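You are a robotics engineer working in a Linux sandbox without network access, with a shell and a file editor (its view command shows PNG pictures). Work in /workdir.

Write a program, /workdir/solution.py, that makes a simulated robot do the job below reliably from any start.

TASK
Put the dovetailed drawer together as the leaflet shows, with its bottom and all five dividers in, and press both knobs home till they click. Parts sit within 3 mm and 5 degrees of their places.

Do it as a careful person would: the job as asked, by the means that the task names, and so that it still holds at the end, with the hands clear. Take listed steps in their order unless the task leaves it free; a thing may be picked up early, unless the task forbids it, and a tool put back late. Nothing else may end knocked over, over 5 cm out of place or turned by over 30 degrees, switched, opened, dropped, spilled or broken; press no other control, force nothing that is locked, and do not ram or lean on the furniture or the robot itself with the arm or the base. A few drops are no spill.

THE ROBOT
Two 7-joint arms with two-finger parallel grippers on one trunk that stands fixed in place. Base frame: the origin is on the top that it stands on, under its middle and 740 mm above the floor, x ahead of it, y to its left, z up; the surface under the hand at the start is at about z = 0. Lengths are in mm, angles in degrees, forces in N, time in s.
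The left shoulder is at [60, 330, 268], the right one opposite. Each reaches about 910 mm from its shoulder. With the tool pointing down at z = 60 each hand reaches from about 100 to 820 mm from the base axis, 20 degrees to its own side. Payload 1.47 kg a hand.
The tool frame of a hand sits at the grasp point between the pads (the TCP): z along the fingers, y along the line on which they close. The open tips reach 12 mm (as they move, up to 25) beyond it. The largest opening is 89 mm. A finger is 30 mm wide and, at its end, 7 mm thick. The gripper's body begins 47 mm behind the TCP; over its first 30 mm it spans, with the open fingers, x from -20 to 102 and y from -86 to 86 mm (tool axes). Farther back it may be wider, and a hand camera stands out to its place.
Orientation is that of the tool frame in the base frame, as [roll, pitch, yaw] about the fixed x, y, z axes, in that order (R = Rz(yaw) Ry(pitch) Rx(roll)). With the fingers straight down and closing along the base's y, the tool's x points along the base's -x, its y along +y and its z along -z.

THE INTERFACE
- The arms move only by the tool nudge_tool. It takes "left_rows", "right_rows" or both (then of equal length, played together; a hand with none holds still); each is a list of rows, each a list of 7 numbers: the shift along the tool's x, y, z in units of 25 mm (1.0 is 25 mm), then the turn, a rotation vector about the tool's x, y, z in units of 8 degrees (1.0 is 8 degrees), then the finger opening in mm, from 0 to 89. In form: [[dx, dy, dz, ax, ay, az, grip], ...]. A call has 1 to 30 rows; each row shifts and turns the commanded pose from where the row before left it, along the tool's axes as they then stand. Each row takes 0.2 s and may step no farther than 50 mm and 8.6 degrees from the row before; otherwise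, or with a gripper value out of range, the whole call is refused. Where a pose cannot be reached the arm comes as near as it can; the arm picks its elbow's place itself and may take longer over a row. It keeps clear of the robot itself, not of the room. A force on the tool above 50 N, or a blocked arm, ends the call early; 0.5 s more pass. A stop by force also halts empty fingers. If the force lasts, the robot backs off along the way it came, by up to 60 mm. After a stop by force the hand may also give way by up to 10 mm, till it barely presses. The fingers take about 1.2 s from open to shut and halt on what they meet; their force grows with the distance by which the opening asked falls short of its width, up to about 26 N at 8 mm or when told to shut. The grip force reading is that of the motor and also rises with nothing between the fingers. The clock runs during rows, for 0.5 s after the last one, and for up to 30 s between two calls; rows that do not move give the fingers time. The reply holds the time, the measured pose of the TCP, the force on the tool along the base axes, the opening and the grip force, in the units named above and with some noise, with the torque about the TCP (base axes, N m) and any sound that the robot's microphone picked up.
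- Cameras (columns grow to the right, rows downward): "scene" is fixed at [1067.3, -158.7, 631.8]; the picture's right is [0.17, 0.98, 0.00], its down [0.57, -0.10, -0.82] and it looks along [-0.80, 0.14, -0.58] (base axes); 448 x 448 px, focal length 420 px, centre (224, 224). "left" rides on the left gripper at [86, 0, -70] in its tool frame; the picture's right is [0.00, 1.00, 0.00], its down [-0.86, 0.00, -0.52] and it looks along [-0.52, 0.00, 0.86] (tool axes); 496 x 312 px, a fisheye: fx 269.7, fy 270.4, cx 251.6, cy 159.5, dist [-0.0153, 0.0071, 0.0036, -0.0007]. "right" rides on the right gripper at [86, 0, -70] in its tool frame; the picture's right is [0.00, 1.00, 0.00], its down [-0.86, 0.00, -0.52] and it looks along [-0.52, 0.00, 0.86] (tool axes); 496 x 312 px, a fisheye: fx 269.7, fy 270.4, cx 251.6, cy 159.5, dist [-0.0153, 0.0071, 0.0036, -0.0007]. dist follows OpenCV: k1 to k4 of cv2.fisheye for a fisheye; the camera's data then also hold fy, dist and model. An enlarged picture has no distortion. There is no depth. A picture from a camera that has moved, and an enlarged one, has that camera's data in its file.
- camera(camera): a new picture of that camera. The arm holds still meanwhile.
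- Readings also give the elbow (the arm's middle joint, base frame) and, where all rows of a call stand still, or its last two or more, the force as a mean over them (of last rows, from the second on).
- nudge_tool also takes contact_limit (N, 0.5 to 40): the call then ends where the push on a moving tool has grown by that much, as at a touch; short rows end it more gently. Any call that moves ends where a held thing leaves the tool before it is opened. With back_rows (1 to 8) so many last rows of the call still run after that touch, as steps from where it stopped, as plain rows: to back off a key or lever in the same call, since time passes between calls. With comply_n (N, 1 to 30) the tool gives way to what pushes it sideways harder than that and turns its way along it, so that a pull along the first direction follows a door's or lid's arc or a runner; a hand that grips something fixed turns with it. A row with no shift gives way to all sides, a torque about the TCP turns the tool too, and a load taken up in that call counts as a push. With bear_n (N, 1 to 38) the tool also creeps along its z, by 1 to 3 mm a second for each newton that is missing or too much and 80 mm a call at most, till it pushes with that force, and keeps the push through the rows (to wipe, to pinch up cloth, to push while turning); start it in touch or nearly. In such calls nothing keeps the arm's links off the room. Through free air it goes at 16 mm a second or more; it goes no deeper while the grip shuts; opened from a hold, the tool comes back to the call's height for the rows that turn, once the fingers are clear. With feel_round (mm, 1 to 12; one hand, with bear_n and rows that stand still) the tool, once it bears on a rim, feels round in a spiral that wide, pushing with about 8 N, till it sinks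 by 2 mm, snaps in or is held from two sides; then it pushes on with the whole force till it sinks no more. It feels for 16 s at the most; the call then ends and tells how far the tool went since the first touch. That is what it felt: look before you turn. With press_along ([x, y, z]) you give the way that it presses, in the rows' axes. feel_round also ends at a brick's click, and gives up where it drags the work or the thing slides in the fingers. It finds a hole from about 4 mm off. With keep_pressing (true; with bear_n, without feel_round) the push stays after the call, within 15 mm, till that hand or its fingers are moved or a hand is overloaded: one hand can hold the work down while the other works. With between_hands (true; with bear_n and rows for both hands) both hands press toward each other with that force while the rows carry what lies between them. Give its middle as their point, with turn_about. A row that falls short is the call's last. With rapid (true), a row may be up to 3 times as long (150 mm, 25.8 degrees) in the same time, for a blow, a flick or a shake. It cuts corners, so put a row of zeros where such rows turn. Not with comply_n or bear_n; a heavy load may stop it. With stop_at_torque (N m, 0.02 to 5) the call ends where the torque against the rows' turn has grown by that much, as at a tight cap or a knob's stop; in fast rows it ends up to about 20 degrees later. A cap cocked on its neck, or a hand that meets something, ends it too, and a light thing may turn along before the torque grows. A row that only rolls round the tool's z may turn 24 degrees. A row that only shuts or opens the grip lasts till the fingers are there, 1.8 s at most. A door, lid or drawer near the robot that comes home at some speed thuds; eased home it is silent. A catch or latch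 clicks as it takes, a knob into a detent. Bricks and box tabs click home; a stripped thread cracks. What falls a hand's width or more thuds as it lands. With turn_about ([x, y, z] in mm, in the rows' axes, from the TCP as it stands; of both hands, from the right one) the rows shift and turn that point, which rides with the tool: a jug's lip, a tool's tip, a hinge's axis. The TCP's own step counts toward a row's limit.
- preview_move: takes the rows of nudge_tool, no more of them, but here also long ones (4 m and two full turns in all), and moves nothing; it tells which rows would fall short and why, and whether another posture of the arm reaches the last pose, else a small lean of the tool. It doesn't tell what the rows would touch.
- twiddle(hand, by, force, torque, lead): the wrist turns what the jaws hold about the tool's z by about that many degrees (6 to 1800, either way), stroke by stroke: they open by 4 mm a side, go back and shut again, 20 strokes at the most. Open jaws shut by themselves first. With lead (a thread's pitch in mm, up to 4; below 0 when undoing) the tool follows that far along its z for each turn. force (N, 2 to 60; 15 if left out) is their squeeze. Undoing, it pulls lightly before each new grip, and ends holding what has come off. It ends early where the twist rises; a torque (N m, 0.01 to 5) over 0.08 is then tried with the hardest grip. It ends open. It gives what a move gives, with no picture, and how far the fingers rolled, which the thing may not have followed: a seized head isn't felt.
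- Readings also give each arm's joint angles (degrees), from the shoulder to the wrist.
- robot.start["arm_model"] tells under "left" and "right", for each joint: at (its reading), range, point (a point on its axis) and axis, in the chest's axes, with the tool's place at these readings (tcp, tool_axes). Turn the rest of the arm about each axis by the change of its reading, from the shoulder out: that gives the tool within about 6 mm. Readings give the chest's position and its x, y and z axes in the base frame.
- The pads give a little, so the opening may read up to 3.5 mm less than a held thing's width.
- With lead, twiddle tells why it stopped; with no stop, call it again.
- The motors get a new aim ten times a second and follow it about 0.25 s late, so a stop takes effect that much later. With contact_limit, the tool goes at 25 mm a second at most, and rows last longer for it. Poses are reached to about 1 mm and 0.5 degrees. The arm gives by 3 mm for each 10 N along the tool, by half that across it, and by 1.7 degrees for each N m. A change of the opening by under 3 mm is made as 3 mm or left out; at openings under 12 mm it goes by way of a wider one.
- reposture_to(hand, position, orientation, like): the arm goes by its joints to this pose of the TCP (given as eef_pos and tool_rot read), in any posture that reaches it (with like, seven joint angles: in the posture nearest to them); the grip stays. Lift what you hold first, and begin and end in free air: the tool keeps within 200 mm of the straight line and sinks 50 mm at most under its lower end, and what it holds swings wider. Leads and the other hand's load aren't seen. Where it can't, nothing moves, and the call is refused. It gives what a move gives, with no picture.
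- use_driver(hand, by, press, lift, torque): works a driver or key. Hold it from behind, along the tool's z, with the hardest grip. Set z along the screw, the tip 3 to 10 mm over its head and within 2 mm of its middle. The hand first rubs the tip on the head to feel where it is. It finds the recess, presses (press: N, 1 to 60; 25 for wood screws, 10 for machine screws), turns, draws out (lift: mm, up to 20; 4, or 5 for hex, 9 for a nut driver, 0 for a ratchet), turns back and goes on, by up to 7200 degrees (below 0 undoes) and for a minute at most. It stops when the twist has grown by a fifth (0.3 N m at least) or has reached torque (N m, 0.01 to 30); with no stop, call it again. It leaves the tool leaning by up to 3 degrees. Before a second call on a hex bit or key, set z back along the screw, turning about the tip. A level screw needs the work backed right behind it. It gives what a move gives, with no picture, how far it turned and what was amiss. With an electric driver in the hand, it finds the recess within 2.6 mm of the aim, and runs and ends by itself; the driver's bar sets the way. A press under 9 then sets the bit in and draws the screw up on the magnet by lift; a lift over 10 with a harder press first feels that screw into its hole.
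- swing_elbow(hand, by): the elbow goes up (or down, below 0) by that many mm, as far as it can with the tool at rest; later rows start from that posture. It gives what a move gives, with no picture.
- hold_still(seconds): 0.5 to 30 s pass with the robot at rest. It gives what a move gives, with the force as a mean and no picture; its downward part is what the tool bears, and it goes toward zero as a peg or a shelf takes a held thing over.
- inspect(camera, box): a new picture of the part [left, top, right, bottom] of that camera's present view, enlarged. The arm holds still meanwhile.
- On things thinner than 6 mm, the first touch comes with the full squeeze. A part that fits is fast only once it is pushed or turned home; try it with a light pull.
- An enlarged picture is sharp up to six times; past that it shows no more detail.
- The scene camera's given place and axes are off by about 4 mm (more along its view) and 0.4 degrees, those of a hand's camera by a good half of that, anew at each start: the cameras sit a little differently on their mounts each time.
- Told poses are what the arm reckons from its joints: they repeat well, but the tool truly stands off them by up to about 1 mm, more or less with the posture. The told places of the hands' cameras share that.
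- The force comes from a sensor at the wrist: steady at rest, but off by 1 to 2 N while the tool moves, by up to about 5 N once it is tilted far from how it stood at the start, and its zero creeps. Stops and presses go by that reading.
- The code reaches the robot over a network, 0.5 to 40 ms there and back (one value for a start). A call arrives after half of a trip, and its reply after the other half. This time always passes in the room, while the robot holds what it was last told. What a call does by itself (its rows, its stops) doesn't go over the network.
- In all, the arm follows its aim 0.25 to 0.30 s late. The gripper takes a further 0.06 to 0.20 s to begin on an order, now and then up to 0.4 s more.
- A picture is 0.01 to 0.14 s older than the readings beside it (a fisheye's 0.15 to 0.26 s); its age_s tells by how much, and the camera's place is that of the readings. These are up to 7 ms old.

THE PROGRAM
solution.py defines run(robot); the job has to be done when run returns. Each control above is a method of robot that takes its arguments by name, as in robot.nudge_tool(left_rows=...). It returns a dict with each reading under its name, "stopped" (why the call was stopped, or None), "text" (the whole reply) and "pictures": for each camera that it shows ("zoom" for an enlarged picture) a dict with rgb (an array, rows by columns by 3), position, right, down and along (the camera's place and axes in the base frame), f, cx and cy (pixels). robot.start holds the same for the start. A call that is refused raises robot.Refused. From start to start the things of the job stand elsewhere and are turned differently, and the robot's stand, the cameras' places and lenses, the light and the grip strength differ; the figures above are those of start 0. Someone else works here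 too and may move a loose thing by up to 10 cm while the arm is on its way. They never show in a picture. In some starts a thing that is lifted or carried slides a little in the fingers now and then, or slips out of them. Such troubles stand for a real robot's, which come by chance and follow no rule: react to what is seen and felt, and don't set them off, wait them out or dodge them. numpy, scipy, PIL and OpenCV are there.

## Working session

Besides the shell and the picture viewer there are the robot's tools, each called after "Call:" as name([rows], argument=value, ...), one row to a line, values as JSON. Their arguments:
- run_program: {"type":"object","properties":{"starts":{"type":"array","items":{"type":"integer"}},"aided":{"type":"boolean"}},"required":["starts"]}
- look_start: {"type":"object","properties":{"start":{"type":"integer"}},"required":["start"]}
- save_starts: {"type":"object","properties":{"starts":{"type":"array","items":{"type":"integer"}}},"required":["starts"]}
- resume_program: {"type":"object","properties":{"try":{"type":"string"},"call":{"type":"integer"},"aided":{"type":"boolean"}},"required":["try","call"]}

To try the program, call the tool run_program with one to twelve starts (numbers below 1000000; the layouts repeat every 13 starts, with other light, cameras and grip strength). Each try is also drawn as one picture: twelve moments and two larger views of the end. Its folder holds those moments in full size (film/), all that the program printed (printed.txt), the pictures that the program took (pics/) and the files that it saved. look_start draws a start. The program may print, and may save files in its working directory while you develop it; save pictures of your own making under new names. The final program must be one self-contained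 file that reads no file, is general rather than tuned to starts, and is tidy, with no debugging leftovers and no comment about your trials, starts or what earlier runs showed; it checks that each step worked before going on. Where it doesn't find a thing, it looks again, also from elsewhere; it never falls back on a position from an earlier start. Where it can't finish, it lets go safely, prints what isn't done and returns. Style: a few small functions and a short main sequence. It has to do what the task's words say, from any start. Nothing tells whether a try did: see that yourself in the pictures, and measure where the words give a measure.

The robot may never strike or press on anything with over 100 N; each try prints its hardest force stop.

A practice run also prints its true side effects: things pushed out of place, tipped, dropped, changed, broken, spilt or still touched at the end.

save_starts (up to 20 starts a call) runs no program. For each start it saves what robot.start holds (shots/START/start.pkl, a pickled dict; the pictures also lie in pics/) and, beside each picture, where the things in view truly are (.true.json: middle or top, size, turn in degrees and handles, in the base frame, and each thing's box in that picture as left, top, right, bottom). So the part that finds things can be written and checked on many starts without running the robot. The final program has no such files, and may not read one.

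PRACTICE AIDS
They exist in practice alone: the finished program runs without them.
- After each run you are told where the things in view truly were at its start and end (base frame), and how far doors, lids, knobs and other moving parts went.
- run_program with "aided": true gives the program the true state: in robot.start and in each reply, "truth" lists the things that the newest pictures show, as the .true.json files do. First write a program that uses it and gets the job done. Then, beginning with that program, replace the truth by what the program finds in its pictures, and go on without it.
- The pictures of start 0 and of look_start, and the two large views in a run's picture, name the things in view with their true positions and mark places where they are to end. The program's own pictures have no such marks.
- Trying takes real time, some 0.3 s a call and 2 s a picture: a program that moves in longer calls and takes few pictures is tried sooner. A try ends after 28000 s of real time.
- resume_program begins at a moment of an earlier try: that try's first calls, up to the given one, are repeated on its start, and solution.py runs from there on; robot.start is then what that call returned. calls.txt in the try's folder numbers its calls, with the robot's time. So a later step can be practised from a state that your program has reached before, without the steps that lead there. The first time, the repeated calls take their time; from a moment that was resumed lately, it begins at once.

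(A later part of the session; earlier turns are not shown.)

```bash
cd /workdir; cat src/d_chain.py src/f_ground.py src/g_cell.py
```

```text
# ---------------------------------------------------------------- the arms

class Chain:
    """Kinematics of one arm; angles in degrees, any number of postures at once."""

    def __init__(self, model, chest):
        self.range = np.array(model["range"])
        self.zero = np.array(model["at"])
        self.axis = np.array(model["axis"]) / norm(model["axis"], axis=1)[:, None]
        self.point = np.array(model["point"]) + chest
        self.tool = pose(*(model["tcp"] + chest))
        self.tool[:3, :3] = Rotation.from_matrix(np.transpose(model["tool_axes"])).as_matrix()
        M = self.links(np.zeros((1, 7)))[0]
        self.axis = np.einsum("jab,jb->ja", M[:7, :3, :3], self.axis)
        self.point = np.einsum("jab,jb->ja", M[:7, :3, :3], self.point) + M[:7, :3, 3]
        self.tool, self.zero = M[7], np.zeros(7)

    def links(self, q):
        """How each of the seven links has moved from the zero posture, then the tool's pose."""
        a = np.radians(q - self.zero)[..., None, None]
        K = np.cross(np.eye(3), self.axis[:, None, :])
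        S = np.tile(np.eye(4), (len(q), 8, 1, 1))
        S[:, :7, :3, :3] += np.sin(a) * K + (1 - np.cos(a)) * (K @ K)
        S[:, :7, :3, 3] = self.point - np.einsum("njab,jb->nja", S[:, :7, :3, :3], self.point)
        S[:, 7] = self.tool
        for j in range(1, 8):
            S[:, j] = S[:, j - 1] @ S[:, j]
        return S

    def solve(self, T, q, steps=40):
        """Postures near q that put the tool at T, and which of them do."""
        for _ in range(steps):
            M = self.links(q)
            tcp = M[:, 7]
            miss = np.hstack([(T[..., :3, 3] - tcp[:, :3, 3]) / 300,
                              turn_of(T[..., :3, :3] @ tcp[:, :3, :3].transpose(0, 2, 1))])
            size = norm(miss, axis=1)
            axis = np.einsum("njab,jb->nja", M[:, :7, :3, :3], self.axis)
            point = np.einsum("njab,jb->nja", M[:, :7, :3, :3], self.point) + M[:, :7, :3, 3]
            J = np.concatenate([np.cross(axis, tcp[:, None, :3, 3] - point) / 300, axis], axis=2)
            ease = np.radians(np.clip(q, self.range[:, 0] + 12, self.range[:, 1] - 12) - q) * 0.3
            want = miss * np.minimum(1, 0.4 / (size + 1e-9))[:, None] - np.einsum("nja,nj->na", J, ease)
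            gain = np.linalg.solve(J.transpose(0, 2, 1) @ J + 2e-4 * np.eye(6), want[..., None])
            q = np.clip(q + np.degrees((J @ gain)[..., 0] + ease), *self.range.T)
        return q, size < 2e-3

    def seeds(self, T):
        """A spread of elbow-up postures that face T."""
        d = T[:3, 3] - 200 * T[:3, 2] - self.point[0]
        facing = np.degrees(np.arctan2(d[1], d[0])) * self.axis[0, 2]
        return np.array([[facing - swing, -20, swing, 130, roll, 70, wrist] for swing in (-90, -40, 0, 40, 90)
                         for roll in (-70, 0, 70) for wrist in (-120, 0, 120)], float)

    def strain(self, q):
        """How awkward postures are: near a stop, wrist straight or bent backward, or elbow swung far out."""
        margin = np.minimum(q - self.range[:, 0], self.range[:, 1] - q)
        stops = 4 * np.maximum(0, 1 - margin / 20) ** 2 + np.maximum(0, 5 - margin) ** 2
        return (stops.sum(1) + np.clip(1 - q[:, 5] / 25, 0, 1) ** 2 * 4
                + (q[:, 2] / 90) ** 2 + (q[:, 4] / 150) ** 2 + (np.maximum(0, abs(q[:, 1]) - 50) / 40) ** 2)


# ---------------------------------------------------------------- the table and what stands on it

class Ground:
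    """How high things may stand over each spot: a place is empty if the table or the floor shows through it."""

    CELL, TALL = 10, 280
    CORNER = np.array([-300, -800, 0])
    SPOTS = np.stack(np.meshgrid(np.arange(-300, 900, 10), np.arange(-800, 800, 10), 0, indexing="ij"), -1)[:, :, 0]

    def __init__(self, room, views=(), known=()):
        self.height = np.full(self.SPOTS.shape[:2], float(self.TALL))
        top, floor = np.zeros((2, *self.height.shape))
        beside = self.under(known, 18)
        for view in views:
            warmth, behind = view.warmth(), view.covered(known, 7)
            clear, known_clear = (ndimage.binary_opening((warmth < 0.11) | mask, iterations=2) for mask in (False, behind))
            for z in (0, 15, 30, 45, 60, 80, 100, 130, 160, 200, 240):
                empty = self.lookup(view, clear + 0.4 * known_clear, z) > np.where(beside, 0.2, 0.7)
                self.height[empty & (self.height > z)] = z
            top += self.lookup(view, (abs(warmth) < 0.15) | behind, 0)
            floor += self.lookup(view, warmth < -0.28, 0)
        self.table = (top > 0.5) & (floor < 0.5)
        solid = np.arange(0, 420, self.CELL) < self.height[..., None]
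        self.field = self.CELL * (ndimage.distance_transform_edt(~solid) - 0.5
                                  - np.minimum(ndimage.distance_transform_edt(solid), 3))
        around = self.SPOTS[ndimage.binary_dilation(ndimage.binary_opening(self.table, iterations=2), iterations=7)]
        outline = cv2.convexHull(((np.vstack([room, around]) - self.CORNER)[:, 1::-1] / self.CELL).astype(np.int32))
        inside = cv2.fillConvexPoly(np.zeros(top.shape, np.uint8), outline, 1) | (floor > 0.5)
        self.walls = self.CELL * (ndimage.distance_transform_edt(inside) - ndimage.distance_transform_edt(1 - inside))

    def under(self, bodies, margin):
        """The spots that lie under these bodies, or no more than the margin beside them."""
        mask = np.zeros(self.height.shape, bool)
        for body in bodies:
            local = apply(inv(body.world()), self.SPOTS + body.world()[:3, 3] * (0, 0, 1))[..., :2]
            for low, high in body.boxes:
                mask |= ((local > low[:2] - margin) & (local < high[:2] + margin)).all(-1)
        return mask

    def lookup(self, view, image, z):
        pixels = view.project((self.SPOTS + (0, 0, z)).reshape(-1, 3)).reshape(*self.height.shape, 2)
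        return sample(image.astype(np.float32), pixels, cv2.BORDER_CONSTANT)

    def at(self, grid, points):
        cells = np.moveaxis((points - self.CORNER) / self.CELL, -1, 0)[:grid.ndim]
        return ndimage.map_coordinates(grid.astype(float, copy=False), cells, order=1, mode="nearest")

    def risk(self, centres, radii):
        """The cost of balls that reach into places not seen to be empty, or to where a wall may be."""
        depth = radii - np.minimum(self.at(self.field, centres), self.at(self.walls, centres))
        return (np.maximum(depth, 0) ** 2 / 150 + (centres[..., 2] > 150) * np.maximum(depth - 20, 0) ** 2 / 20).sum(-1)


HOPELESS = 300


def looking(spot, yaw, dip=90):
    """The pose of an upright camera at the spot that looks along the yaw, so many degrees downward."""
    return pose(*spot, ry=dip - 90, rz=yaw) @ pose(rx=180, rz=-90)


class Cell:
    """The robot and all that it knows of its table."""

    def __init__(self, robot):
        self.robot = robot
        self.arms = [Arm(self, "left"), Arm(self, "right")]
        self.stand = Body("stand", boxes=[((-70, -44, 0), (80, 44, 130)), ((-22, -22, 0), (22, 22, 900))])
        self.top = Body("table", boxes=[((-2000, -2000, -100), (2000, 2000, -3))])
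        self.parts, self.views, self.close_views = [], [], []
        ring = np.array([(np.cos(a), np.sin(a), 0) for a in np.arange(12) * np.pi / 6])
        self.room = np.vstack([centre + radius * ring for arm in self.arms for centre, radius in
                               ((arm.chain.point[0], 200), (arm.aim[:3, 3], 130), (arm.chain.point[0] + (300, 0, 0), 130))])
        self.ground = Ground(self.room)
        self.choose_homes()

    @property
    def bodies(self):
        return self.parts + [self.stand, self.top] + [arm.hand for arm in self.arms]

    def call(self, tool, **arguments):
        reply = getattr(self.robot, tool)(**arguments)
        for arm in self.arms:
            arm.read(reply)
        return reply

    def choose_homes(self):
        """Give each arm its resting postures: the clear ones among some folded and some upright ones, turned outward."""
        homes = np.array([(-outward, -33, 0, 100, 0, 110, 0) for outward in (70, 45, 20, 0)]
                         + [(-outward, -20, 0, 35, 0, 35, 0) for outward in (0, 60, 120, 165)], float)
        for arm in self.arms:
            cost = arm.clash(homes, 89, other_q=homes[0], margin=40)
            arm.homes = homes[cost < cost.min() + 3]
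            arm.home = arm.homes[0]

    def rest(self, arm):
        """Swing an arm to its resting posture, after the other one if that is in the way."""
        home = lambda a: abs(a.q - a.home).max() < 5 or a.swing(a.home)
        if not (home(arm) or home(arm.other) and home(arm)):
            raise Trouble(f"the {arm.name} arm finds no way back")

    def make_way(self, arm, path, opening):
        """Rest the other arm where it leaves room for this one's path."""
        idle = arm.other
        hindrance = [arm.clashes(path, opening, bodies=[], other_q=home)[1].max() + k / 4 + (abs(home - idle.q).max() > 5)
                     for k, home in enumerate(idle.homes)]
        idle.home = idle.homes[np.argmin(hindrance)]
        self.rest(idle)

    def go(self, arm, poses, opening, alone=True, without=None):
        """Swing an arm to the last of these poses, in a posture from which it can go back through them all."""
        bodies = [b for b in self.bodies if b is not without]
        for _ in range(3):
            cost, path = arm.plan(poses, opening, bodies=bodies, other_q=ASIDE)
            if cost < HOPELESS and alone and not arm.other.held:
                self.make_way(arm, path, opening)
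            cost, path = arm.plan(poses, opening, bodies=bodies)
            if cost < HOPELESS and arm.swing(path[-1]):
                if gap(arm.aim, poses[-1])[0] < 10 or arm.move(poses[-1]):
                    return
                arm.refused.append(path[-1])
        raise Trouble(f"the {arm.name} arm finds no clear way")

    def gaze(self, arms, target, yaws, dips):
        """Bring the camera of one of these arms to look at a point, best along these yaws. Returns that arm, or None."""
        best = 15, None, None
        for off, dip, distance, roll in product((0, 25, -25, 50, -50), dips, (260, 340), (180, 0)):
            loss = abs(off) / 15 + (dip != dips[0]) + (distance - 260) / 60
            for arm, yaw in product(arms, yaws) if loss + 1 < best[0] else ():
                camera = looking(target, yaw + off, dip) @ pose(z=-distance, rz=roll) @ pose(rx=-8)
                cost, path = arm.plan([camera @ inv(arm.mount)], 0, margin=28, other_q=None if arm.other.held else arm.other.home)
                if cost + loss < best[0] and arm.other.held:
                    way = arm.route(path[0])
                    cost += HOPELESS if way is None else 3 * (len(way) - 2)
                best = min(best, (cost + loss, arm, path), key=lambda entry: entry[0])
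        _, arm, path = best
        if arm:
            if not arm.other.held:
                self.rest(arm.other)
            arm.move(grip=0, wait=1)
            if arm.swing(path[0]):
                return arm
            arm.swing(arm.home)

    def watch(self, arm, target, yaws):
        """Let the other hand's camera look on from the side at a point where this arm is about to work."""
        if self.gaze([arm.other], target, yaws, (30, 45)):
            arm.other.watching, arm.other.witness.local = True, np.eye(4)

    def survey(self):
        """Look down on the table from a net of places, going outward as far as the table is seen to go."""
        spots = [np.array([x, y, 450.0]) for x in (130, 330, 530) for y in range(-600, 700, 200)]
        self.views, self.close_views, near = [], [], np.indices((15, 15, 1)).reshape(3, -1).T * 10 - (70, 70, 0)
        for arm in sorted(self.arms, key=lambda a: a.aim[2, 3]):
            arm.move(pose(z=max(0, 340 - arm.aim[2, 3])) @ arm.aim, grip=89, wait=1)
            self.views.append(arm.scan())
        self.rest(self.arms[1])
        for arm, side in zip(self.arms, (1, -1)):
            mine = [s for s in spots if s[1] * side >= 0 and norm(s[:2]) > 150]
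            while True:
                self.ground = Ground(self.room, self.views, self.parts)
                ready = [s for s in mine if self.ground.at(self.ground.table, s + near).mean() > 0.25]
                if not ready:
                    break
                spot = min(ready, key=lambda s: norm(s - arm.camera.world()[:3, 3]))
                mine = [s for s in mine if s is not spot]
                facing = np.degrees(np.arctan2(*(spot - arm.chain.point[0])[1::-1]))
                plans = [arm.plan([looking(spot, facing + yaw) @ inv(arm.mount)], 89) for yaw in (0, 60, -60, 180)]
                cost, path = min(plans, key=lambda plan: plan[0])
                if cost < 12 and arm.swing(path[0]):
                    self.views.append(arm.scan())
            self.rest(arm)
```

```bash
cd /workdir; cat src/i_job.py src/j_hands.py
```

```text
# ---------------------------------------------------------------- the drawer and where to build it

TILT = 40


class Kit:
    """The parts of the drawer, each with its seat in the drawer."""

    def __init__(self):
        self.drawer = Body("drawer", (232, 18, 62), local=LOST)
        self.front, self.back = make_front(), make_back()
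        self.sides = [make_side("left side", -1), make_side("right side", 1)]
        self.rack, (self.bottom, *self.dividers) = make_rack()
        self.knobs = [Knob(), Knob()]
        self.boards = [self.front, *self.sides, self.back]
        self.parts = self.boards + [self.rack, self.bottom] + self.dividers + self.knobs
        seats = [pose(y=-9)] + [pose(x, SIDE_Y, rz=90) for x in (-SIDE_X, SIDE_X)] + [pose(0, BACK_Y, 12), None]
        seats += [pose(0, 0, 10, rx=-90)] + [pose(0, y, 12) for y in LONG_Y]
        seats += [pose(SHORT_X[k], np.mean(LONG_Y), 12, rz=90) for k in (1, 0, 2)]
        seats += [pose(x, -35.5, HOLE_Z, rz=90) for x in (-HOLE_X, HOLE_X)]
        for part, seat in zip(self.parts, seats):
            part.seat = seat
            part.local = LOST if part.parent is None else part.local


def grasps(part):
    """Tool poses on the part with which it can be set in; the end of a board that lies under the camera stays in view."""
    if part.name == "knob":
        return holds(part)[:1]
    length, _, height = part.size
    shift = 0 if part.name == "front" else max(0, length / 2 - 76)
    depth = {"front": 31, "long divider": 18, "short divider": 18}.get(part.name, 22)
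    flips = (0,) if "side" in part.name else (0, 180)
    return [pose(rz=flip) @ pose(-shift, 0, height + 25 - depth) @ DOWN for flip in flips]


def holds(part):
    """Tool poses on the part with which it can be taken from above, as it now stands or lies."""
    if part.name == "knob":
        ways = [(0, 0, -3, 14.6)] + [(lean, skew, -8 * np.sign(lean), 16) for lean in (25, -25, 45, -45) for skew in (0, 25, -25)
                                     if abs(lean) == 45 or not skew]
        return [inv(Knob.LYING) @ pose(z=12.9, ry=lean, rz=flip + skew) @ pose(shift, 0, height) @ DOWN
                for flip in (0, 180) for lean, skew, shift, height in ways]
    length, thickness, height = part.size
    found = grasps(part) + [pose(z=height, rx=180) @ grasp for grasp in grasps(part)]
    for end, face, flip in product((-1, 1), (90, -90), (0, 180)) if height < 80 else ():
        over = max(tip_reach(height) + 0.7 - thickness / 2, 18)
        found.append(pose(end * (length / 2 - 18), 0, height / 2, rx=face) @ pose(z=over, rz=flip) @ DOWN)
    return [hold for hold in found if (part.world() @ hold)[2, 2] < -0.68]


def span(part, hold):
    """The part's width between the fingers."""
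    return part.size[1 if abs(hold[1, 1]) > 0.7 else 2]


def seats(part):
    """The poses in the drawer that are equally right for the part."""
    alike = part.name not in ("front", "left side", "right side", "knob")
    return [part.seat, part.seat @ pose(rz=180)] if alike else [part.seat]


def tilted(site, angle):
    """The drawer's pose when it is tipped over the outer lower edge of its front."""
    return site @ pose(y=-18) @ pose(rx=angle) @ pose(y=18)


def backing(x):
    """The pose of the shut fingers that stand behind the back."""
    return pose(x, BACK_Y + 22, 43, rz=-90) @ DOWN


def pressing(knob, before):
    """The pose of the shut fingers that stand so far before the head of a seated knob."""
    return knob.seat @ pose(-24.5 - before, 0, 12) @ DOWN


def way_in(site, part, seat, grasp):
    """The tool's poses from the part's seat outward."""
    if part.name == "bottom":
        return [tilted(site, TILT) @ pose(y=y) @ seat @ grasp for y in (0, 160)] + [
            tilted(site, TILT) @ pose(0, 175, 50) @ seat @ grasp]
    T = site @ seat @ grasp
    if part.name == "knob":
        out = site @ pose(y=-25) @ seat @ grasp
        return [T, out, raised(out, 110)]
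    return [T, raised(T, 130)]


def way_up(part, hold):
    """The tool's poses from a hold to where it is free of the part, and the opening for that way."""
    T = part.world() @ hold
    return [T, T @ pose(z=-40 if part.name == "bottom" else -130)], span(part, hold) + (12 if part.name == "knob" else 18)


def helping(site, part, kit):
    """The ways in which the other hand can hold the drawer meanwhile, each as (poses, opening)."""
    if part.name == "bottom":
        holds = [kit.front.seat @ grasp for grasp in grasps(kit.front)]
        return [([tilted(site, TILT) @ T, site @ T, raised(site @ T, 130)], 36) for T in holds]
    if part.name == "knob":
        T = site @ backing(part.seat[0, 3])
        return [([T, raised(T, 130)], 0)]
    return []


def ways_to_pick(cell, part, bodies):
    """The usable holds of the part where it is, as (cost, arm, hold)."""
    others = [b for b in bodies if b is not part]
    picks = [(arm.plan(*way_up(part, hold), bodies=others, other_q=ASIDE)[0] + 20 * abs(hold[0, 1]), arm, hold)
             for arm in cell.arms for hold in holds(part)]
    return sorted((pick for pick in picks if pick[0] < HOPELESS), key=lambda pick: pick[0])


Way = namedtuple("Way", "cost picker hold arm grasp seat aid", defaults=[None] * 6)


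def best_way(cell, kit, site, part, bodies, picks):
    """The cheapest way to bring the part to its seat; where the picker's hold won't do, the other hand takes over."""
    best = Way(HOPELESS)
    for (pick_cost, picker, hold), grasp in product(picks, grasps(part)):
        direct = np.less(gap(hold, grasp), (40, 40) if picker.held else (25, 12)).all()
        if pick_cost + 2 > best.cost or not direct and (part.name == "knob" or hold[:3, 2] @ grasp[:3, 2] > 0.5):
            continue
        arm, grasp = (picker, hold) if direct else (picker.other, grasp)
        aids = [(*arm.other.plan(poses, opening, bodies=[b for b in bodies if b not in (kit.front, kit.back)], other_q=ASIDE), poses)
                for poses, opening in helping(site, part, kit)] or [(0, [ASIDE], None)]
        aid_cost, aid_path, aid = min(aids, key=lambda a: a[0])
        for seat in seats(part) if pick_cost + aid_cost < best.cost else ():
            cost, _ = arm.plan(way_in(site, part, seat, grasp), part.size[1] + 6, bodies=bodies, other_q=aid_path[0])
            best = min(best, Way(pick_cost + aid_cost + cost, picker, hold, arm, grasp, seat, aid), key=lambda w: w.cost)
    return best


def free_room(cell, bodies):
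    """A map of the distance to the table's edge, or to the nearest thing on it."""
    ground = cell.ground
    free = ground.table & (ground.height < 20) & ~ground.under(bodies, 5)
    return ground.CELL * (ndimage.distance_transform_edt(free) - ndimage.distance_transform_edt(~free))


def choose_site(cell, kit):
    """A free place for the drawer at which the arms can do every step."""
    fixed = [cell.stand, cell.top, kit.rack]
    standing = [p for p in kit.parts if p is not kit.front and p not in kit.knobs]
    patch = lambda xs, ys: np.array([(x, y, 0) for x in xs for y in ys], float)
    foot, ahead = patch(np.linspace(-112, 112, 9), np.linspace(-18, 146, 7)), patch((-70, -35, 0, 35, 70), (-70, -45, 165))
    now, later = free_room(cell, standing), free_room(cell, [kit.rack])
    middles, ranked = patch(range(100, 600, 20), range(-400, 420, 20)), []
    for yaw in range(0, 360, 15):
        turn = pose(rz=yaw) @ pose(y=-64)
        room = cell.ground.at(now, middles[:, None] + apply(turn, foot)).min(1)
        spare = cell.ground.at(later, middles[:, None] + apply(turn, ahead)).min(1)
        knobs = sum((abs(apply(inv(turn), k.world()[:3, 3] - middles)[:, :2] - (0, 45)) < (145, 135)).all(1) for k in kit.knobs)
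        wrists = [middles[:, None] + apply(turn, [(0, -s * 250 + 100, 0)]) for s in (1, -1)]
        reach = [[abs(norm(w[:, 0, :2] - arm.chain.point[0, :2], axis=1) - 330) for arm in cell.arms] for w in wrists]
        strain = np.minimum(reach[0][0] + reach[1][1], reach[0][1] + reach[1][0])
        cost = np.maximum(35 - room, 0) / 4 + np.maximum(15 - spare, 0) / 5 + 2 * knobs + strain / 80
        ranked += [(c, pose(*m) @ turn) for c, m in zip(cost[room > 10], middles[room > 10])]
    checks = [kit.bottom, kit.knobs[0], kit.knobs[1], *kit.sides, kit.back, kit.dividers[0], kit.dividers[-1], kit.front]
    scene = {p: fixed + (standing if p in kit.boards[:3] else kit.dividers if p is kit.bottom else []) for p in checks}
    picks = {p: ways_to_pick(cell, p, fixed) for p in checks if p not in kit.knobs}
    picks.update({k: [(0, arm, grasps(k)[0]) for arm in cell.arms] for k in kit.knobs})
    best, tried = (np.inf, None), []
    for cost, site in sorted(ranked, key=lambda entry: entry[0]):
        if len(tried) == 14 or cost + 8 > best[0]:
            break
        if all(gap(site, T)[0] > 50 or gap(site, T)[1] > 25 for T in tried):
            tried.append(site)
            for part in checks:
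                if cost < best[0] and picks[part]:
                    others = [b for b in scene[part] if b is not part]
                    cost += best_way(cell, kit, site, part, others, picks[part]).cost - picks[part][0][0]
            best = min(best, (cost, site), key=lambda entry: entry[0])
    if best[1] is None:
        raise Trouble("there is no room to build the drawer")
    return best[1]


def take_stock(cell, kit):
    """Survey the table, and find the drawer and every part that is not in it."""
    holders = [body for body in (kit.drawer, kit.rack) if any(part.parent is body for part in kit.parts)]
    groups = [[body] for body in holders] + [[kit.front], [kit.back], kit.sides, [kit.bottom], kit.dividers[:2],
                                             kit.dividers[2:], kit.knobs]
    groups = [loose for group in groups if (loose := [part for part in group if part.parent is None])]
    hunches = [Trial(part, part.local, part.pivot) for group in groups for part in group if part.local is not LOST]
    for hunch in hunches:
        hunch.part.local = LOST
    cell.parts = kit.parts
    cell.survey()
    for fallen, group in product((False, True), groups):
        lost = [part for part in group if part.local is LOST]
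        if lost:
            locate(cell, lost, fallen, [hunch for hunch in hunches if hunch.part in lost])
            if lost[0] in (kit.front, *kit.sides) and not hunches:
                calibrate(cell, kit.boards + [kit.rack])
    cell.ground = Ground(cell.room, cell.views, kit.parts)
    cell.choose_homes()


# ---------------------------------------------------------------- handling

def in_hand(part):
    """How unsure the pose of a part between the fingers is."""
    return (1.5, 0.7, 1.5, 0, 4, 2) if part.name == "knob" else (2, 1, 2, 0.3, 1, 0.3)


def spot(arm, part, search):
    """Measure where a loose part stands."""
    unsure = {"knob": (3, 3, 0.7, 0, 0, 10), "bottom": (3, 1.5, 0.7, 3, 0, 1)}.get(part.name, (3, 3, 0.7, 0.3, 0, 1.5))
    before, upright = part.local, part.world()[2, 2]
    if refit(arm.look(*ends(part, (1 + upright) / 2)), arm.cell.bodies, {part: unsure}, search)[part] < SURE:
        part.local = before
        raise Trouble(f"the {part.name} is not where it was")


def close_on(arm, part, hold):
    """Go the last way in to a hold, and shut the fingers on the part."""
    T = part.world() @ hold
    arm.move(T @ pose(z=-30))
    if not arm.move(T, step=3, contact_limit=5) and gap(T, arm.hand.local)[0] > 3:
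        raise Trouble(f"the fingers meet something on their way to the {part.name}")
    offset = arm.steer(T, along=T[:3, 2])
    arm.move(grip=0, wait=1)
    if abs(arm.opening - span(part, hold)) > 3.5:
        raise Trouble(f"the fingers have missed the {part.name}")
    return offset


def take(arm, part):
    """Note that the part is now between the fingers, which have centred it."""
    part.attach(arm.hand)
    across = part.local[:3, 1 + np.argmax(abs(part.local[1, 1:3]))]
    square = np.eye(4)
    square[:3, :3] = Rotation.align_vectors([(0, np.sign(across[1]), 0)], [across])[0].as_matrix()
    part.local = pose(y=-apply(square @ part.local, part.middle)[1]) @ square @ part.local
    part.pivot, arm.held = pose(z=-14) @ part.local, part


def let_go(arm, parent=None):
    part, arm.held = arm.held, None
    part.attach(parent)
    part.pivot = Knob.LYING if part.name == "knob" else pose(72, 0, -10) if "side" in part.name and parent else np.eye(4)
    arm.move(grip=arm.opening + 12, wait=1)


def pick(arm, part, hold):
    """Take the part and lift it."""
    way, opening = way_up(part, hold)
    arm.move(grip=opening, wait=1)
    arm.cell.go(arm, way, opening)
    spot(arm, part, 8)
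    arm.move(part.world() @ hold @ pose(z=-36))
    spot(arm, part, 4)
    close_on(arm, part, hold)
    take(arm, part)
    clear = arm.aim @ inv(way[0]) @ way[1]
    if not (arm.move(arm.aim @ pose(z=-25), step=6) and arm.move(clear)):
        raise Trouble(f"the {part.name} does not come up")


def put_down(arm, goal):
    """Stand the held part on the table."""
    part = arm.held
    grasp = inv(part.local)
    arm.cell.go(arm, [goal @ grasp, raised(goal @ grasp, 130)], part.size[1] + 12)
    refit(arm.look(*ends(part)), arm.cell.bodies, {part: in_hand(part)}, 6, part)
    T = goal @ inv(part.local)
    arm.move(raised(T, 130), raised(T, 12))
    if arm.move(raised(T, -10), step=1.2, contact_limit=3):
        raise Trouble(f"the {part.name} did not meet the table")
    let_go(arm)
    part.local = goal @ pose(*(inv(goal) @ part.local)[:2, 3])
    arm.move(raised(arm.aim, 130))
    spot(arm, part, 6)


def way_to_take(T):
    """The taker's poses from its grasp outward; from the last one it sees the face of the part."""
    return [T, T @ pose(z=-70), T @ pose(0, np.copysign(110, T[2, 1]), -70)]


def meeting(giver, grasp):
    """The posture in which the giver best offers its part for this grasp of the other hand."""
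    part, taker, best = giver.held, giver.other, (HOPELESS, None)
    inward, lever = -90 * np.sign(giver.chain.point[0, 1]), apply(part.pivot, part.middle)
    for place, turn, dip, roll in product(((400, 0, 300), (330, 0, 400), (470, 0, 380)), (0, 35, -35), (0, 45), range(0, 360, 90)):
        T = pose(*place, rz=inward + turn) @ pose(ry=90 + dip) @ pose(rz=roll) @ pose(*-(part.local @ grasp)[:3, 3] / 2)
        U, twist = T @ part.local @ grasp, abs(np.cross(lever, T[2, :3])[1]) / 20
        if best[0] > 4 + twist and U[1, 2] * inward < 0 and U[2, 2] < 0.1:
            cost, path = giver.plan([T, T @ pose(z=-100)], giver.opening + 12, other_q=taker.home)
            if cost + twist < best[0]:
                cost += twist + taker.plan(way_to_take(U), part.size[1] + 18, other_q=path[0])[0]
                best = min(best, (cost, path[0]), key=lambda entry: entry[0])
    return best[1]


def hand_over(giver, grasp):
    """Pass the held part to the other hand."""
    part, taker, cell = giver.held, giver.other, giver.cell
    cell.rest(taker)
    posture, opening = meeting(giver, grasp), part.size[1] + 18
    if posture is None or not giver.swing(posture):
        raise Trouble(f"the hands cannot meet with the {part.name}")
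    taker.move(grip=opening, wait=1)
    cell.go(taker, way_to_take(part.world() @ grasp), opening)
    for back, search in ((70, 8), (36, 4), (36, 3)):
        if refit(taker.look(*ends(part)), cell.bodies, {part: (2, 2, 2, 0.5, 1, 0.5)}, search, part)[part] < SURE:
            raise Trouble(f"the {taker.name} hand does not see the {part.name}")
        taker.move(part.world() @ grasp @ pose(z=-back))
    close_on(taker, part, grasp)
    let_go(giver)
    take(taker, part)
    giver.move(giver.aim @ pose(z=-100))
```

```bash
cd /workdir; cat src/k_fit.py; cat dev/smoke.py dev/ed.py
```

```text
# ---------------------------------------------------------------- fitting a part into the drawer

def entry(part):
    """The shift from its seat at which the part is just clear of the drawer."""
    return np.array({"bottom": (0, 150, 0), "knob": (0, -15, 0)}.get(part.name, (0, 0, 66 - part.seat[2, 3])))


def guide(kit, part, y):
    """The drawer's pose as it counts for the part at this distance from the front: the sides may splay or sag."""
    if part in kit.sides + kit.knobs:
        return kit.drawer.world()
    frames, y = [side.world() @ inv(side.seat) for side in kit.sides], np.clip(y, 0, 144)
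    a, b = (apply(T, (x, y, 10)) for T, x in zip(frames, (-SIDE_X, SIDE_X)))
    weights = (1, np.inf) if part.name in ("bottom", "short divider") else (np.inf, 1)
    T = pose(*(a + b) / 2)
    T[:3, :3] = Rotation.align_vectors([b - a, frames[0][:3, 1] + frames[1][:3, 1]], np.eye(3)[:2], weights)[0].as_matrix()
    return T @ pose(0, -y, -10)


def misfit(kit, part, seat):
    """How far each corner of the part is from its place; the corners that a side carries count from that side."""
    places, carriers = apply(seat, part.corners()), [side.world() @ inv(side.seat) for side in kit.sides]
    frames = [kit.drawer.world()] * 2 if part in kit.sides + kit.knobs else carriers
    return np.where(places[:, :1] < 0, *[apply(inv(T) @ part.world(), part.corners()) for T in frames]) - places


def sight(arm, kit, search, spots=(), loose=None):
    """Measure the drawer, and a held or loose part, in the same pictures; with the other hand's too if it looks on."""
    tipped, views = kit.drawer.parent is not None, arm.look(*spots)
    free = {kit.drawer: (1.5, 1.5, 1.5, 0.7, 0.4, 0.5) if tipped else (1.5, 1.5, 0.7, 0, 0, 0.5)}
    if arm.other.watching:
        free[arm.other.witness] = 1.5, 1.5, 1.5, 0.3, 0.3, 0.3
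        views += arm.other.look(*spots, camera=arm.other.witness)
    for side in kit.sides:
        if side.parent is kit.drawer:
            free[side] = (0, 0, 0.7, 0.3, 1, 0.7) if tipped else (0, 0, 0, 0, 0, 0.2 if kit.back.parent is kit.drawer else 0.7)
    if loose:
        free[loose] = 0.5, 0.5, 2, 0, 1, 0.3
    if arm.held:
        free[arm.held] = in_hand(arm.held)
    before = {side: side.local for side in kit.sides if side.parent is kit.drawer and side is not loose}
    seen = refit(views, arm.cell.bodies, free, search, arm.held, [kit.front, arm.held, loose])
    for side in before:
        if gap(side.local, side.seat)[1] > 3.5:
            side.local = before[side]
    if arm.held and seen[arm.held] < SURE:
        raise Trouble(f"the {arm.held.name} is not to be seen between the fingers")
    if max(seen.get(board, 0) for board in kit.boards if board.parent is kit.drawer) < SURE:
        raise Trouble("the drawer is not where it was")
    if loose and seen[loose] < SURE:
        loose.attach(None)
        raise Trouble(f"the {loose.name} is not in its seat")


class Corners:
    """Leads the two corners of a held sheet in by feel, one after the other, so gently that it does not turn in the fingers."""

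    TOUCH = 0.9

    def __init__(self, line):
        self.arm, self.length, self.depth = line.arm, line.part.size[0], 16 if line.part.name == "bottom" else 10
        self.frame = line.place(line.start) @ inv(line.part.seat) @ line.seat
        self.tool = inv(self.frame) @ self.arm.aim
        self.shifts, self.loads = np.zeros((2, 2, 3))  # of each corner: along the sheet, through it and outward
        self.arm.move(wait=3)
        self.zero = np.array([self.arm.force, self.arm.torque])

    def step(self):
        """Bring the corners to their shifts, and feel the load on each."""
        _, swing, lean = np.degrees((self.shifts[1] - self.shifts[0]) / self.length)
        self.arm.move(self.frame @ pose(*self.shifts.mean(0), ry=-lean, rz=swing) @ self.tool, wait=3)
        force, torque = ([self.arm.force, self.arm.torque] - self.zero) @ self.frame[:3, :3]
        moment = torque + np.cross(apply(inv(self.frame), self.arm.hand.local[:3, 3]), force)
        self.loads = force / 2 + np.outer((-1, 1), np.cross(moment, (1, 0, 0))) / self.length
        print("CORNER", self.shifts.ravel(), self.loads.ravel())

    def enter(self, k):
        """Lead corner k in; where it is stopped, slide it to and fro across, and slowly away from its end, till it drops."""
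        middle, across, depth = self.shifts[k, 1], 0.6, self.depth
        for _ in range(36):
            while self.loads[:, 2].sum() < self.TOUCH:
                if self.shifts[k, 2] <= -depth:
                    return True
                self.shifts[k, 2] -= 1
                self.step()
            depth = max(depth, 4 - self.shifts[k, 2])
            if depth > self.depth + 8:
                break
            if (self.shifts[k, 1] - middle) * np.sign(across) > 3.5 or self.loads[k, 1] * np.sign(across) < -1.3:
                across = -across
            self.shifts[k:, 1] += across
            self.shifts[:, 0] += -0.06 if k else 0.1
            self.shifts[k, 2] += 0.5 * (self.loads[:, 2].sum() > 2)
            self.step()
        return False

    def lead_in(self, inset):
        """Returns whether both corners are in. The first one comes from the inside, and then makes room for the second."""
        self.shifts[:, 0] = inset
        if not self.enter(0):
            return False
        while self.loads[:, 0].sum() < self.TOUCH and self.shifts[0, 0] > -self.depth / 5:
            self.shifts[:, 0] -= 0.6
            self.step()
        if not self.enter(1):
            return False
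        self.shifts[:, 2] = self.shifts[:, 2].min()
        for _ in range(4):
            self.shifts[:, 0] += np.clip(0.3 * self.loads[:, 0].sum() - 0.3 * self.shifts[0, 0], -0.7, 0.7)
            self.shifts[:, 1] += 0.4 * self.loads[:, 1]
            self.step()
        return True


class Insertion:
    """The line along which the held part goes into its seat; places on it count in mm before the seat."""

    def __init__(self, arm, kit, seat):
        self.arm, self.kit, self.seat, self.part = arm, kit, seat, arm.held
        self.start = norm(entry(self.part))
        self.out = entry(self.part) / self.start
        if not arm.move(self.place(self.start + 12) @ inv(self.part.local), step=5, contact_limit=7):
            raise Trouble(f"the {self.part.name} meets something on its way")

    def place(self, before):
        T = pose(*self.out * before) @ self.seat
        return guide(self.kit, self.part, T[1, 3]) @ T

    def outward(self):
        return (self.place(1) - self.place(0))[:3, 3]

    def standing(self):
        """How far before its seat each corner of the part is, and how far the worst is off its line."""
        errors = misfit(self.kit, self.part, self.seat)
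        return errors @ self.out, abs(errors - np.outer(errors @ self.out, self.out)).max()

    def go(self, before, step, **options):
        """Move straight along the line, till the part's foremost corner is so far before its seat."""
        return self.arm.move(pose(*self.outward() * (before - self.standing()[0].min())) @ self.arm.aim, step=step, **options)

    def line_up(self):
        """Stand the part just before the entry, by what the cameras see of both."""
        for search in (4, 0, 0):
            sight(self.arm, self.kit, search, ends(self.part, 0))
            lead = apply(self.part.local, (29, 0, 0) if self.part in self.kit.knobs else (0, 0, 0))
            T = self.place(self.start) @ inv(self.part.local)
            change = norm(apply(T, lead) - apply(self.arm.hand.local, lead))
            self.arm.steer(T, lead, self.outward())
            if change < 1.5 and not search:
                break

    def feel(self):
        """Bear lightly where the part has caught, and go from side to side. Returns whether it has sunk."""
        caught = self.standing()[0].mean()
        for along, width in ((0, 1.6), (0, 2.4), (1, 2.4), (0, 3.2)):
            T = self.arm.aim
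            self.arm.move(T @ pose(along, width), T @ pose(-along, -width), T, step=0.45, bear_n=3)
            print("FEEL", round(caught, 1), self.standing()[0].mean().round(1), self.arm.force)
            if self.standing()[0].mean() < caught - 2:
                return True
        return False

    def push(self):
        """Go on to the seat, and look. Returns whether the part got there."""
        knob = self.part in self.kit.knobs
        for _ in range(2 if knob else 3):
            self.go(-8, 1.2, contact_limit=10 if knob else 5)
            sight(self.arm, self.kit, 4, ends(self.part))
            left, astray = self.standing()
            print("LEFT", self.part.name, left[[0, 4]], astray.round(1))
            if max(left.mean() + 0.5, astray) < (7 if self.part is self.kit.bottom else 3.5):
                return True
            if not (knob or self.feel()):
                break
        return False

    def slide_home(self):
        """Bring the lined-up part into its seat and let go of it; where it catches, back out and line it up afresh."""
        inset = {"bottom": 2.2, "long divider": 0.7, "short divider": 1.5}.get(self.part.name)
        try:
            for change in (0, -1, 1):
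                if (not inset or Corners(self).lead_in(inset + change)) and self.push():
                    let_go(self.arm, self.kit.drawer)
                    return self.assume_home()
                self.go(self.start + 4, 4)
                self.line_up()
            raise Trouble(f"the {self.part.name} does not go in")
        finally:
            if self.arm.held:
                self.go(self.start + 15, 4)

    def assume_home(self):
        self.part.local = inv(self.kit.drawer.world()) @ self.place(0)

    def make_sure(self):
        """Look whether the board that was let go is home; where an end stands out, press it with the shut fingers."""
        arm, part = self.arm, self.part
        arm.move(arm.aim @ pose(z=-60), step=10)
        above = arm.aim
        for _ in range(4):
            sight(arm, self.kit, 4, ends(part), part)
            proud, astray = self.standing()
            print("PROUD", part.name, proud[[1, 5]], astray.round(1))
            if proud.max() < 2.2 and astray < 4.5:
                return self.assume_home()
            flip = 0 if above[:3, 0] @ part.world()[:3, 0] < 0 else 180
            T = part.world() @ pose(0.55 * part.corners()[np.argmax(proud), 0], 0, part.size[2] + 25, rz=flip) @ DOWN
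            arm.move(T @ pose(z=-8), grip=0, wait=4)
            arm.move(T @ pose(z=proud.max() + 6), step=1.2, contact_limit=12)
            arm.move(T @ pose(z=-8), above)
            self.assume_home()
        part.attach(None)
        raise Trouble(f"the {part.name} does not go home")


"""smoke.py start: runs the built solution against a kinematic stand-in, with the stock taken from the cache"""
import os,sys; os.environ['OPENBLAS_NUM_THREADS']='1'
S=int(sys.argv[1]); os.makedirs(f'/tmp/smoke{S}',exist_ok=True); os.chdir(f'/tmp/smoke{S}')
import pickle
exec(compile(open('/workdir/solution.py').read(),'/workdir/solution.py','exec'))
exec(open('/workdir/dev/fake.py').read())
import glob; D=f'/workdir/runs/014_start{S}' if S<39 else sorted(d for d in glob.glob(f"/workdir/runs/*_start{S}") if glob.glob(d+'/ground*.pkl'))[0]; st=pickle.load(open(D+'/start.pkl','rb'))
class F(Fake):
    def nudge_tool(s,left_rows=None,right_rows=None,**k):
        c=DEV['cell']; s.r['stopped']=None; s.r['text']=''; s.r['heard']=''
        for arm,rows in zip(c.arms,(left_rows,right_rows)):
            if not rows: continue
            if k.get('contact_limit')==3 and len(rows)>10:
                rows=rows[:-9]; s.r['stopped']='touch'
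            if k.get('contact_limit',0)>20: s.r['heard']='snap'; s.r['stopped']='touch'; rows=rows[:-12]
            Fake.nudge_tool(s,**{arm.name+'_rows':rows})
            T=pose(*s.r[arm.name+'_eef_pos'],*s.r[arm.name+'_tool_rot']); tip=apply(T,(0,0,20))
            for p in c.parts:
                if p.name!='rack' and any(((apply(inv(p.world()),tip)>lo-5)&(apply(inv(p.world()),tip)<hi+5)).all() for lo,hi in p.boxes): s.r[arm.name+'_opening']=max(rows[-1][6],span(p,inv(p.world())@T))
            if arm.held: s.r[arm.name+'_opening']=max(rows[-1][6],span(arm.held,inv(arm.held.local)) if arm.held.size else 18)
        return s.r
    def hold_still(s,seconds): s.r['stopped']=None; return s.r
    def reposture_to(s,**k): s.r['stopped']=None; return Fake.reposture_to(s,**k)
    def camera(s,camera):
        a=[a for a in DEV['cell'].arms if a.name==camera][0]; T=a.hand.local@a.mount
        p=dict(s.start['pictures'][camera],position=T[:3,3],right=T[:3,0],down=T[:3,1],along=T[:3,2]); return dict(pictures={camera:p,'zoom':p})
    def inspect(s,camera,box): return s.camera(camera)
def take_stock(c,kit):
    A={a.name:a for a in c.arms}; c.parts=kit.parts
    if S<39:
        c.views=[View(p,A[h].camera,{A[n].hand:T for n,T in H.items()}) for p,h,H in pickle.load(open(D+'/views.pkl','rb'))]
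        for v in c.views: v.prepare([c.stand]+[a.hand for a in c.arms],[(p[:3],p[3]) for a in c.arms for p in a.tubes[:4]])
        for p,T in zip(kit.parts+[a.camera for a in c.arms],pickle.load(open(f'/tmp/stock_014_{S}.pkl','rb'))):
            if p is not kit.bottom: p.local=T
        c.ground=Ground(c.room,c.views,kit.parts)
    else:
        Z=pickle.load(open(min(glob.glob(D+'/state_*.pkl'),key=lambda f:int(f.split('_')[-1][:-4])),'rb'))
        for b,(T,p,pv,bx) in zip(kit.parts,Z['bodies']): b.local,b.pivot=T,pv
        c.ground.__dict__.update({k:v.astype(float) if v.dtype==np.float32 else v for k,v in pickle.load(open(min(glob.glob(D+'/ground*.pkl'),key=lambda f:(len(f),f)),'rb')).items()})
    c.choose_homes()
    builtins.print('homes',*[a.chain.links(a.home[None])[0,7,:2,3].round() for a in c.arms],end=' ')
    for a in c.arms: c.robot.r.set(a.name,a.home); a.read(c.robot.r.r); a.aim=a.hand.local
def _fit(views,bodies,free,search=0,shown=None): return {b:np.ones(50,bool) for b in (shown or [b for b in bodies if any(b.rides(f) for f in free) and len(b.points)])}
_bw=best_way
def best_way(cell,kit,site,part,bodies,picks):
    w=_bw(cell,kit,site,part,bodies,picks)
    if DEV.get('on') and DEV.get('site'): builtins.print(f'{part.name[:9]}:{w.cost:.0f}{w.picker.name[0] if w.arm else ""}{w.arm.name[0] if w.arm else ""}',end=' ')
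    return w
_cs=choose_site
def choose_site(*a): DEV['site']=0; r=_cs(*a); DEV['site']=1; return r
DEV['max']=0
_w=_Cell.watch
def watch(s,arm,*a): _w(s,arm,*a); builtins.print('' if arm.other.watching else 'NOWATCH',end='')
_Cell.watch=watch
import time; t0=time.time()
run(F(st)); builtins.print(S,'site',six(DEV['kit'].drawer.world()),f'{time.time()-t0:.0f}s'); os.system('grep -q too.many log.txt || grep -A30 Traceback log.txt | tail -8')
"""editing helpers that warn instead of stopping"""
def sub(f,a,b):
    s=open(f).read()
    if a not in s: print('MISSING',f,a[:70]); return
    open(f,'w').write(s.replace(a,b,1))
def cut(f,a,b,new):
    s=open(f).read()
    if a not in s or (b and b not in s[s.index(a):]): print('MISSING',f,a[:70]); return
    i=s.index(a); j=s.index(b,i) if b else len(s); open(f,'w').write(s[:i]+new+s[j:])
```

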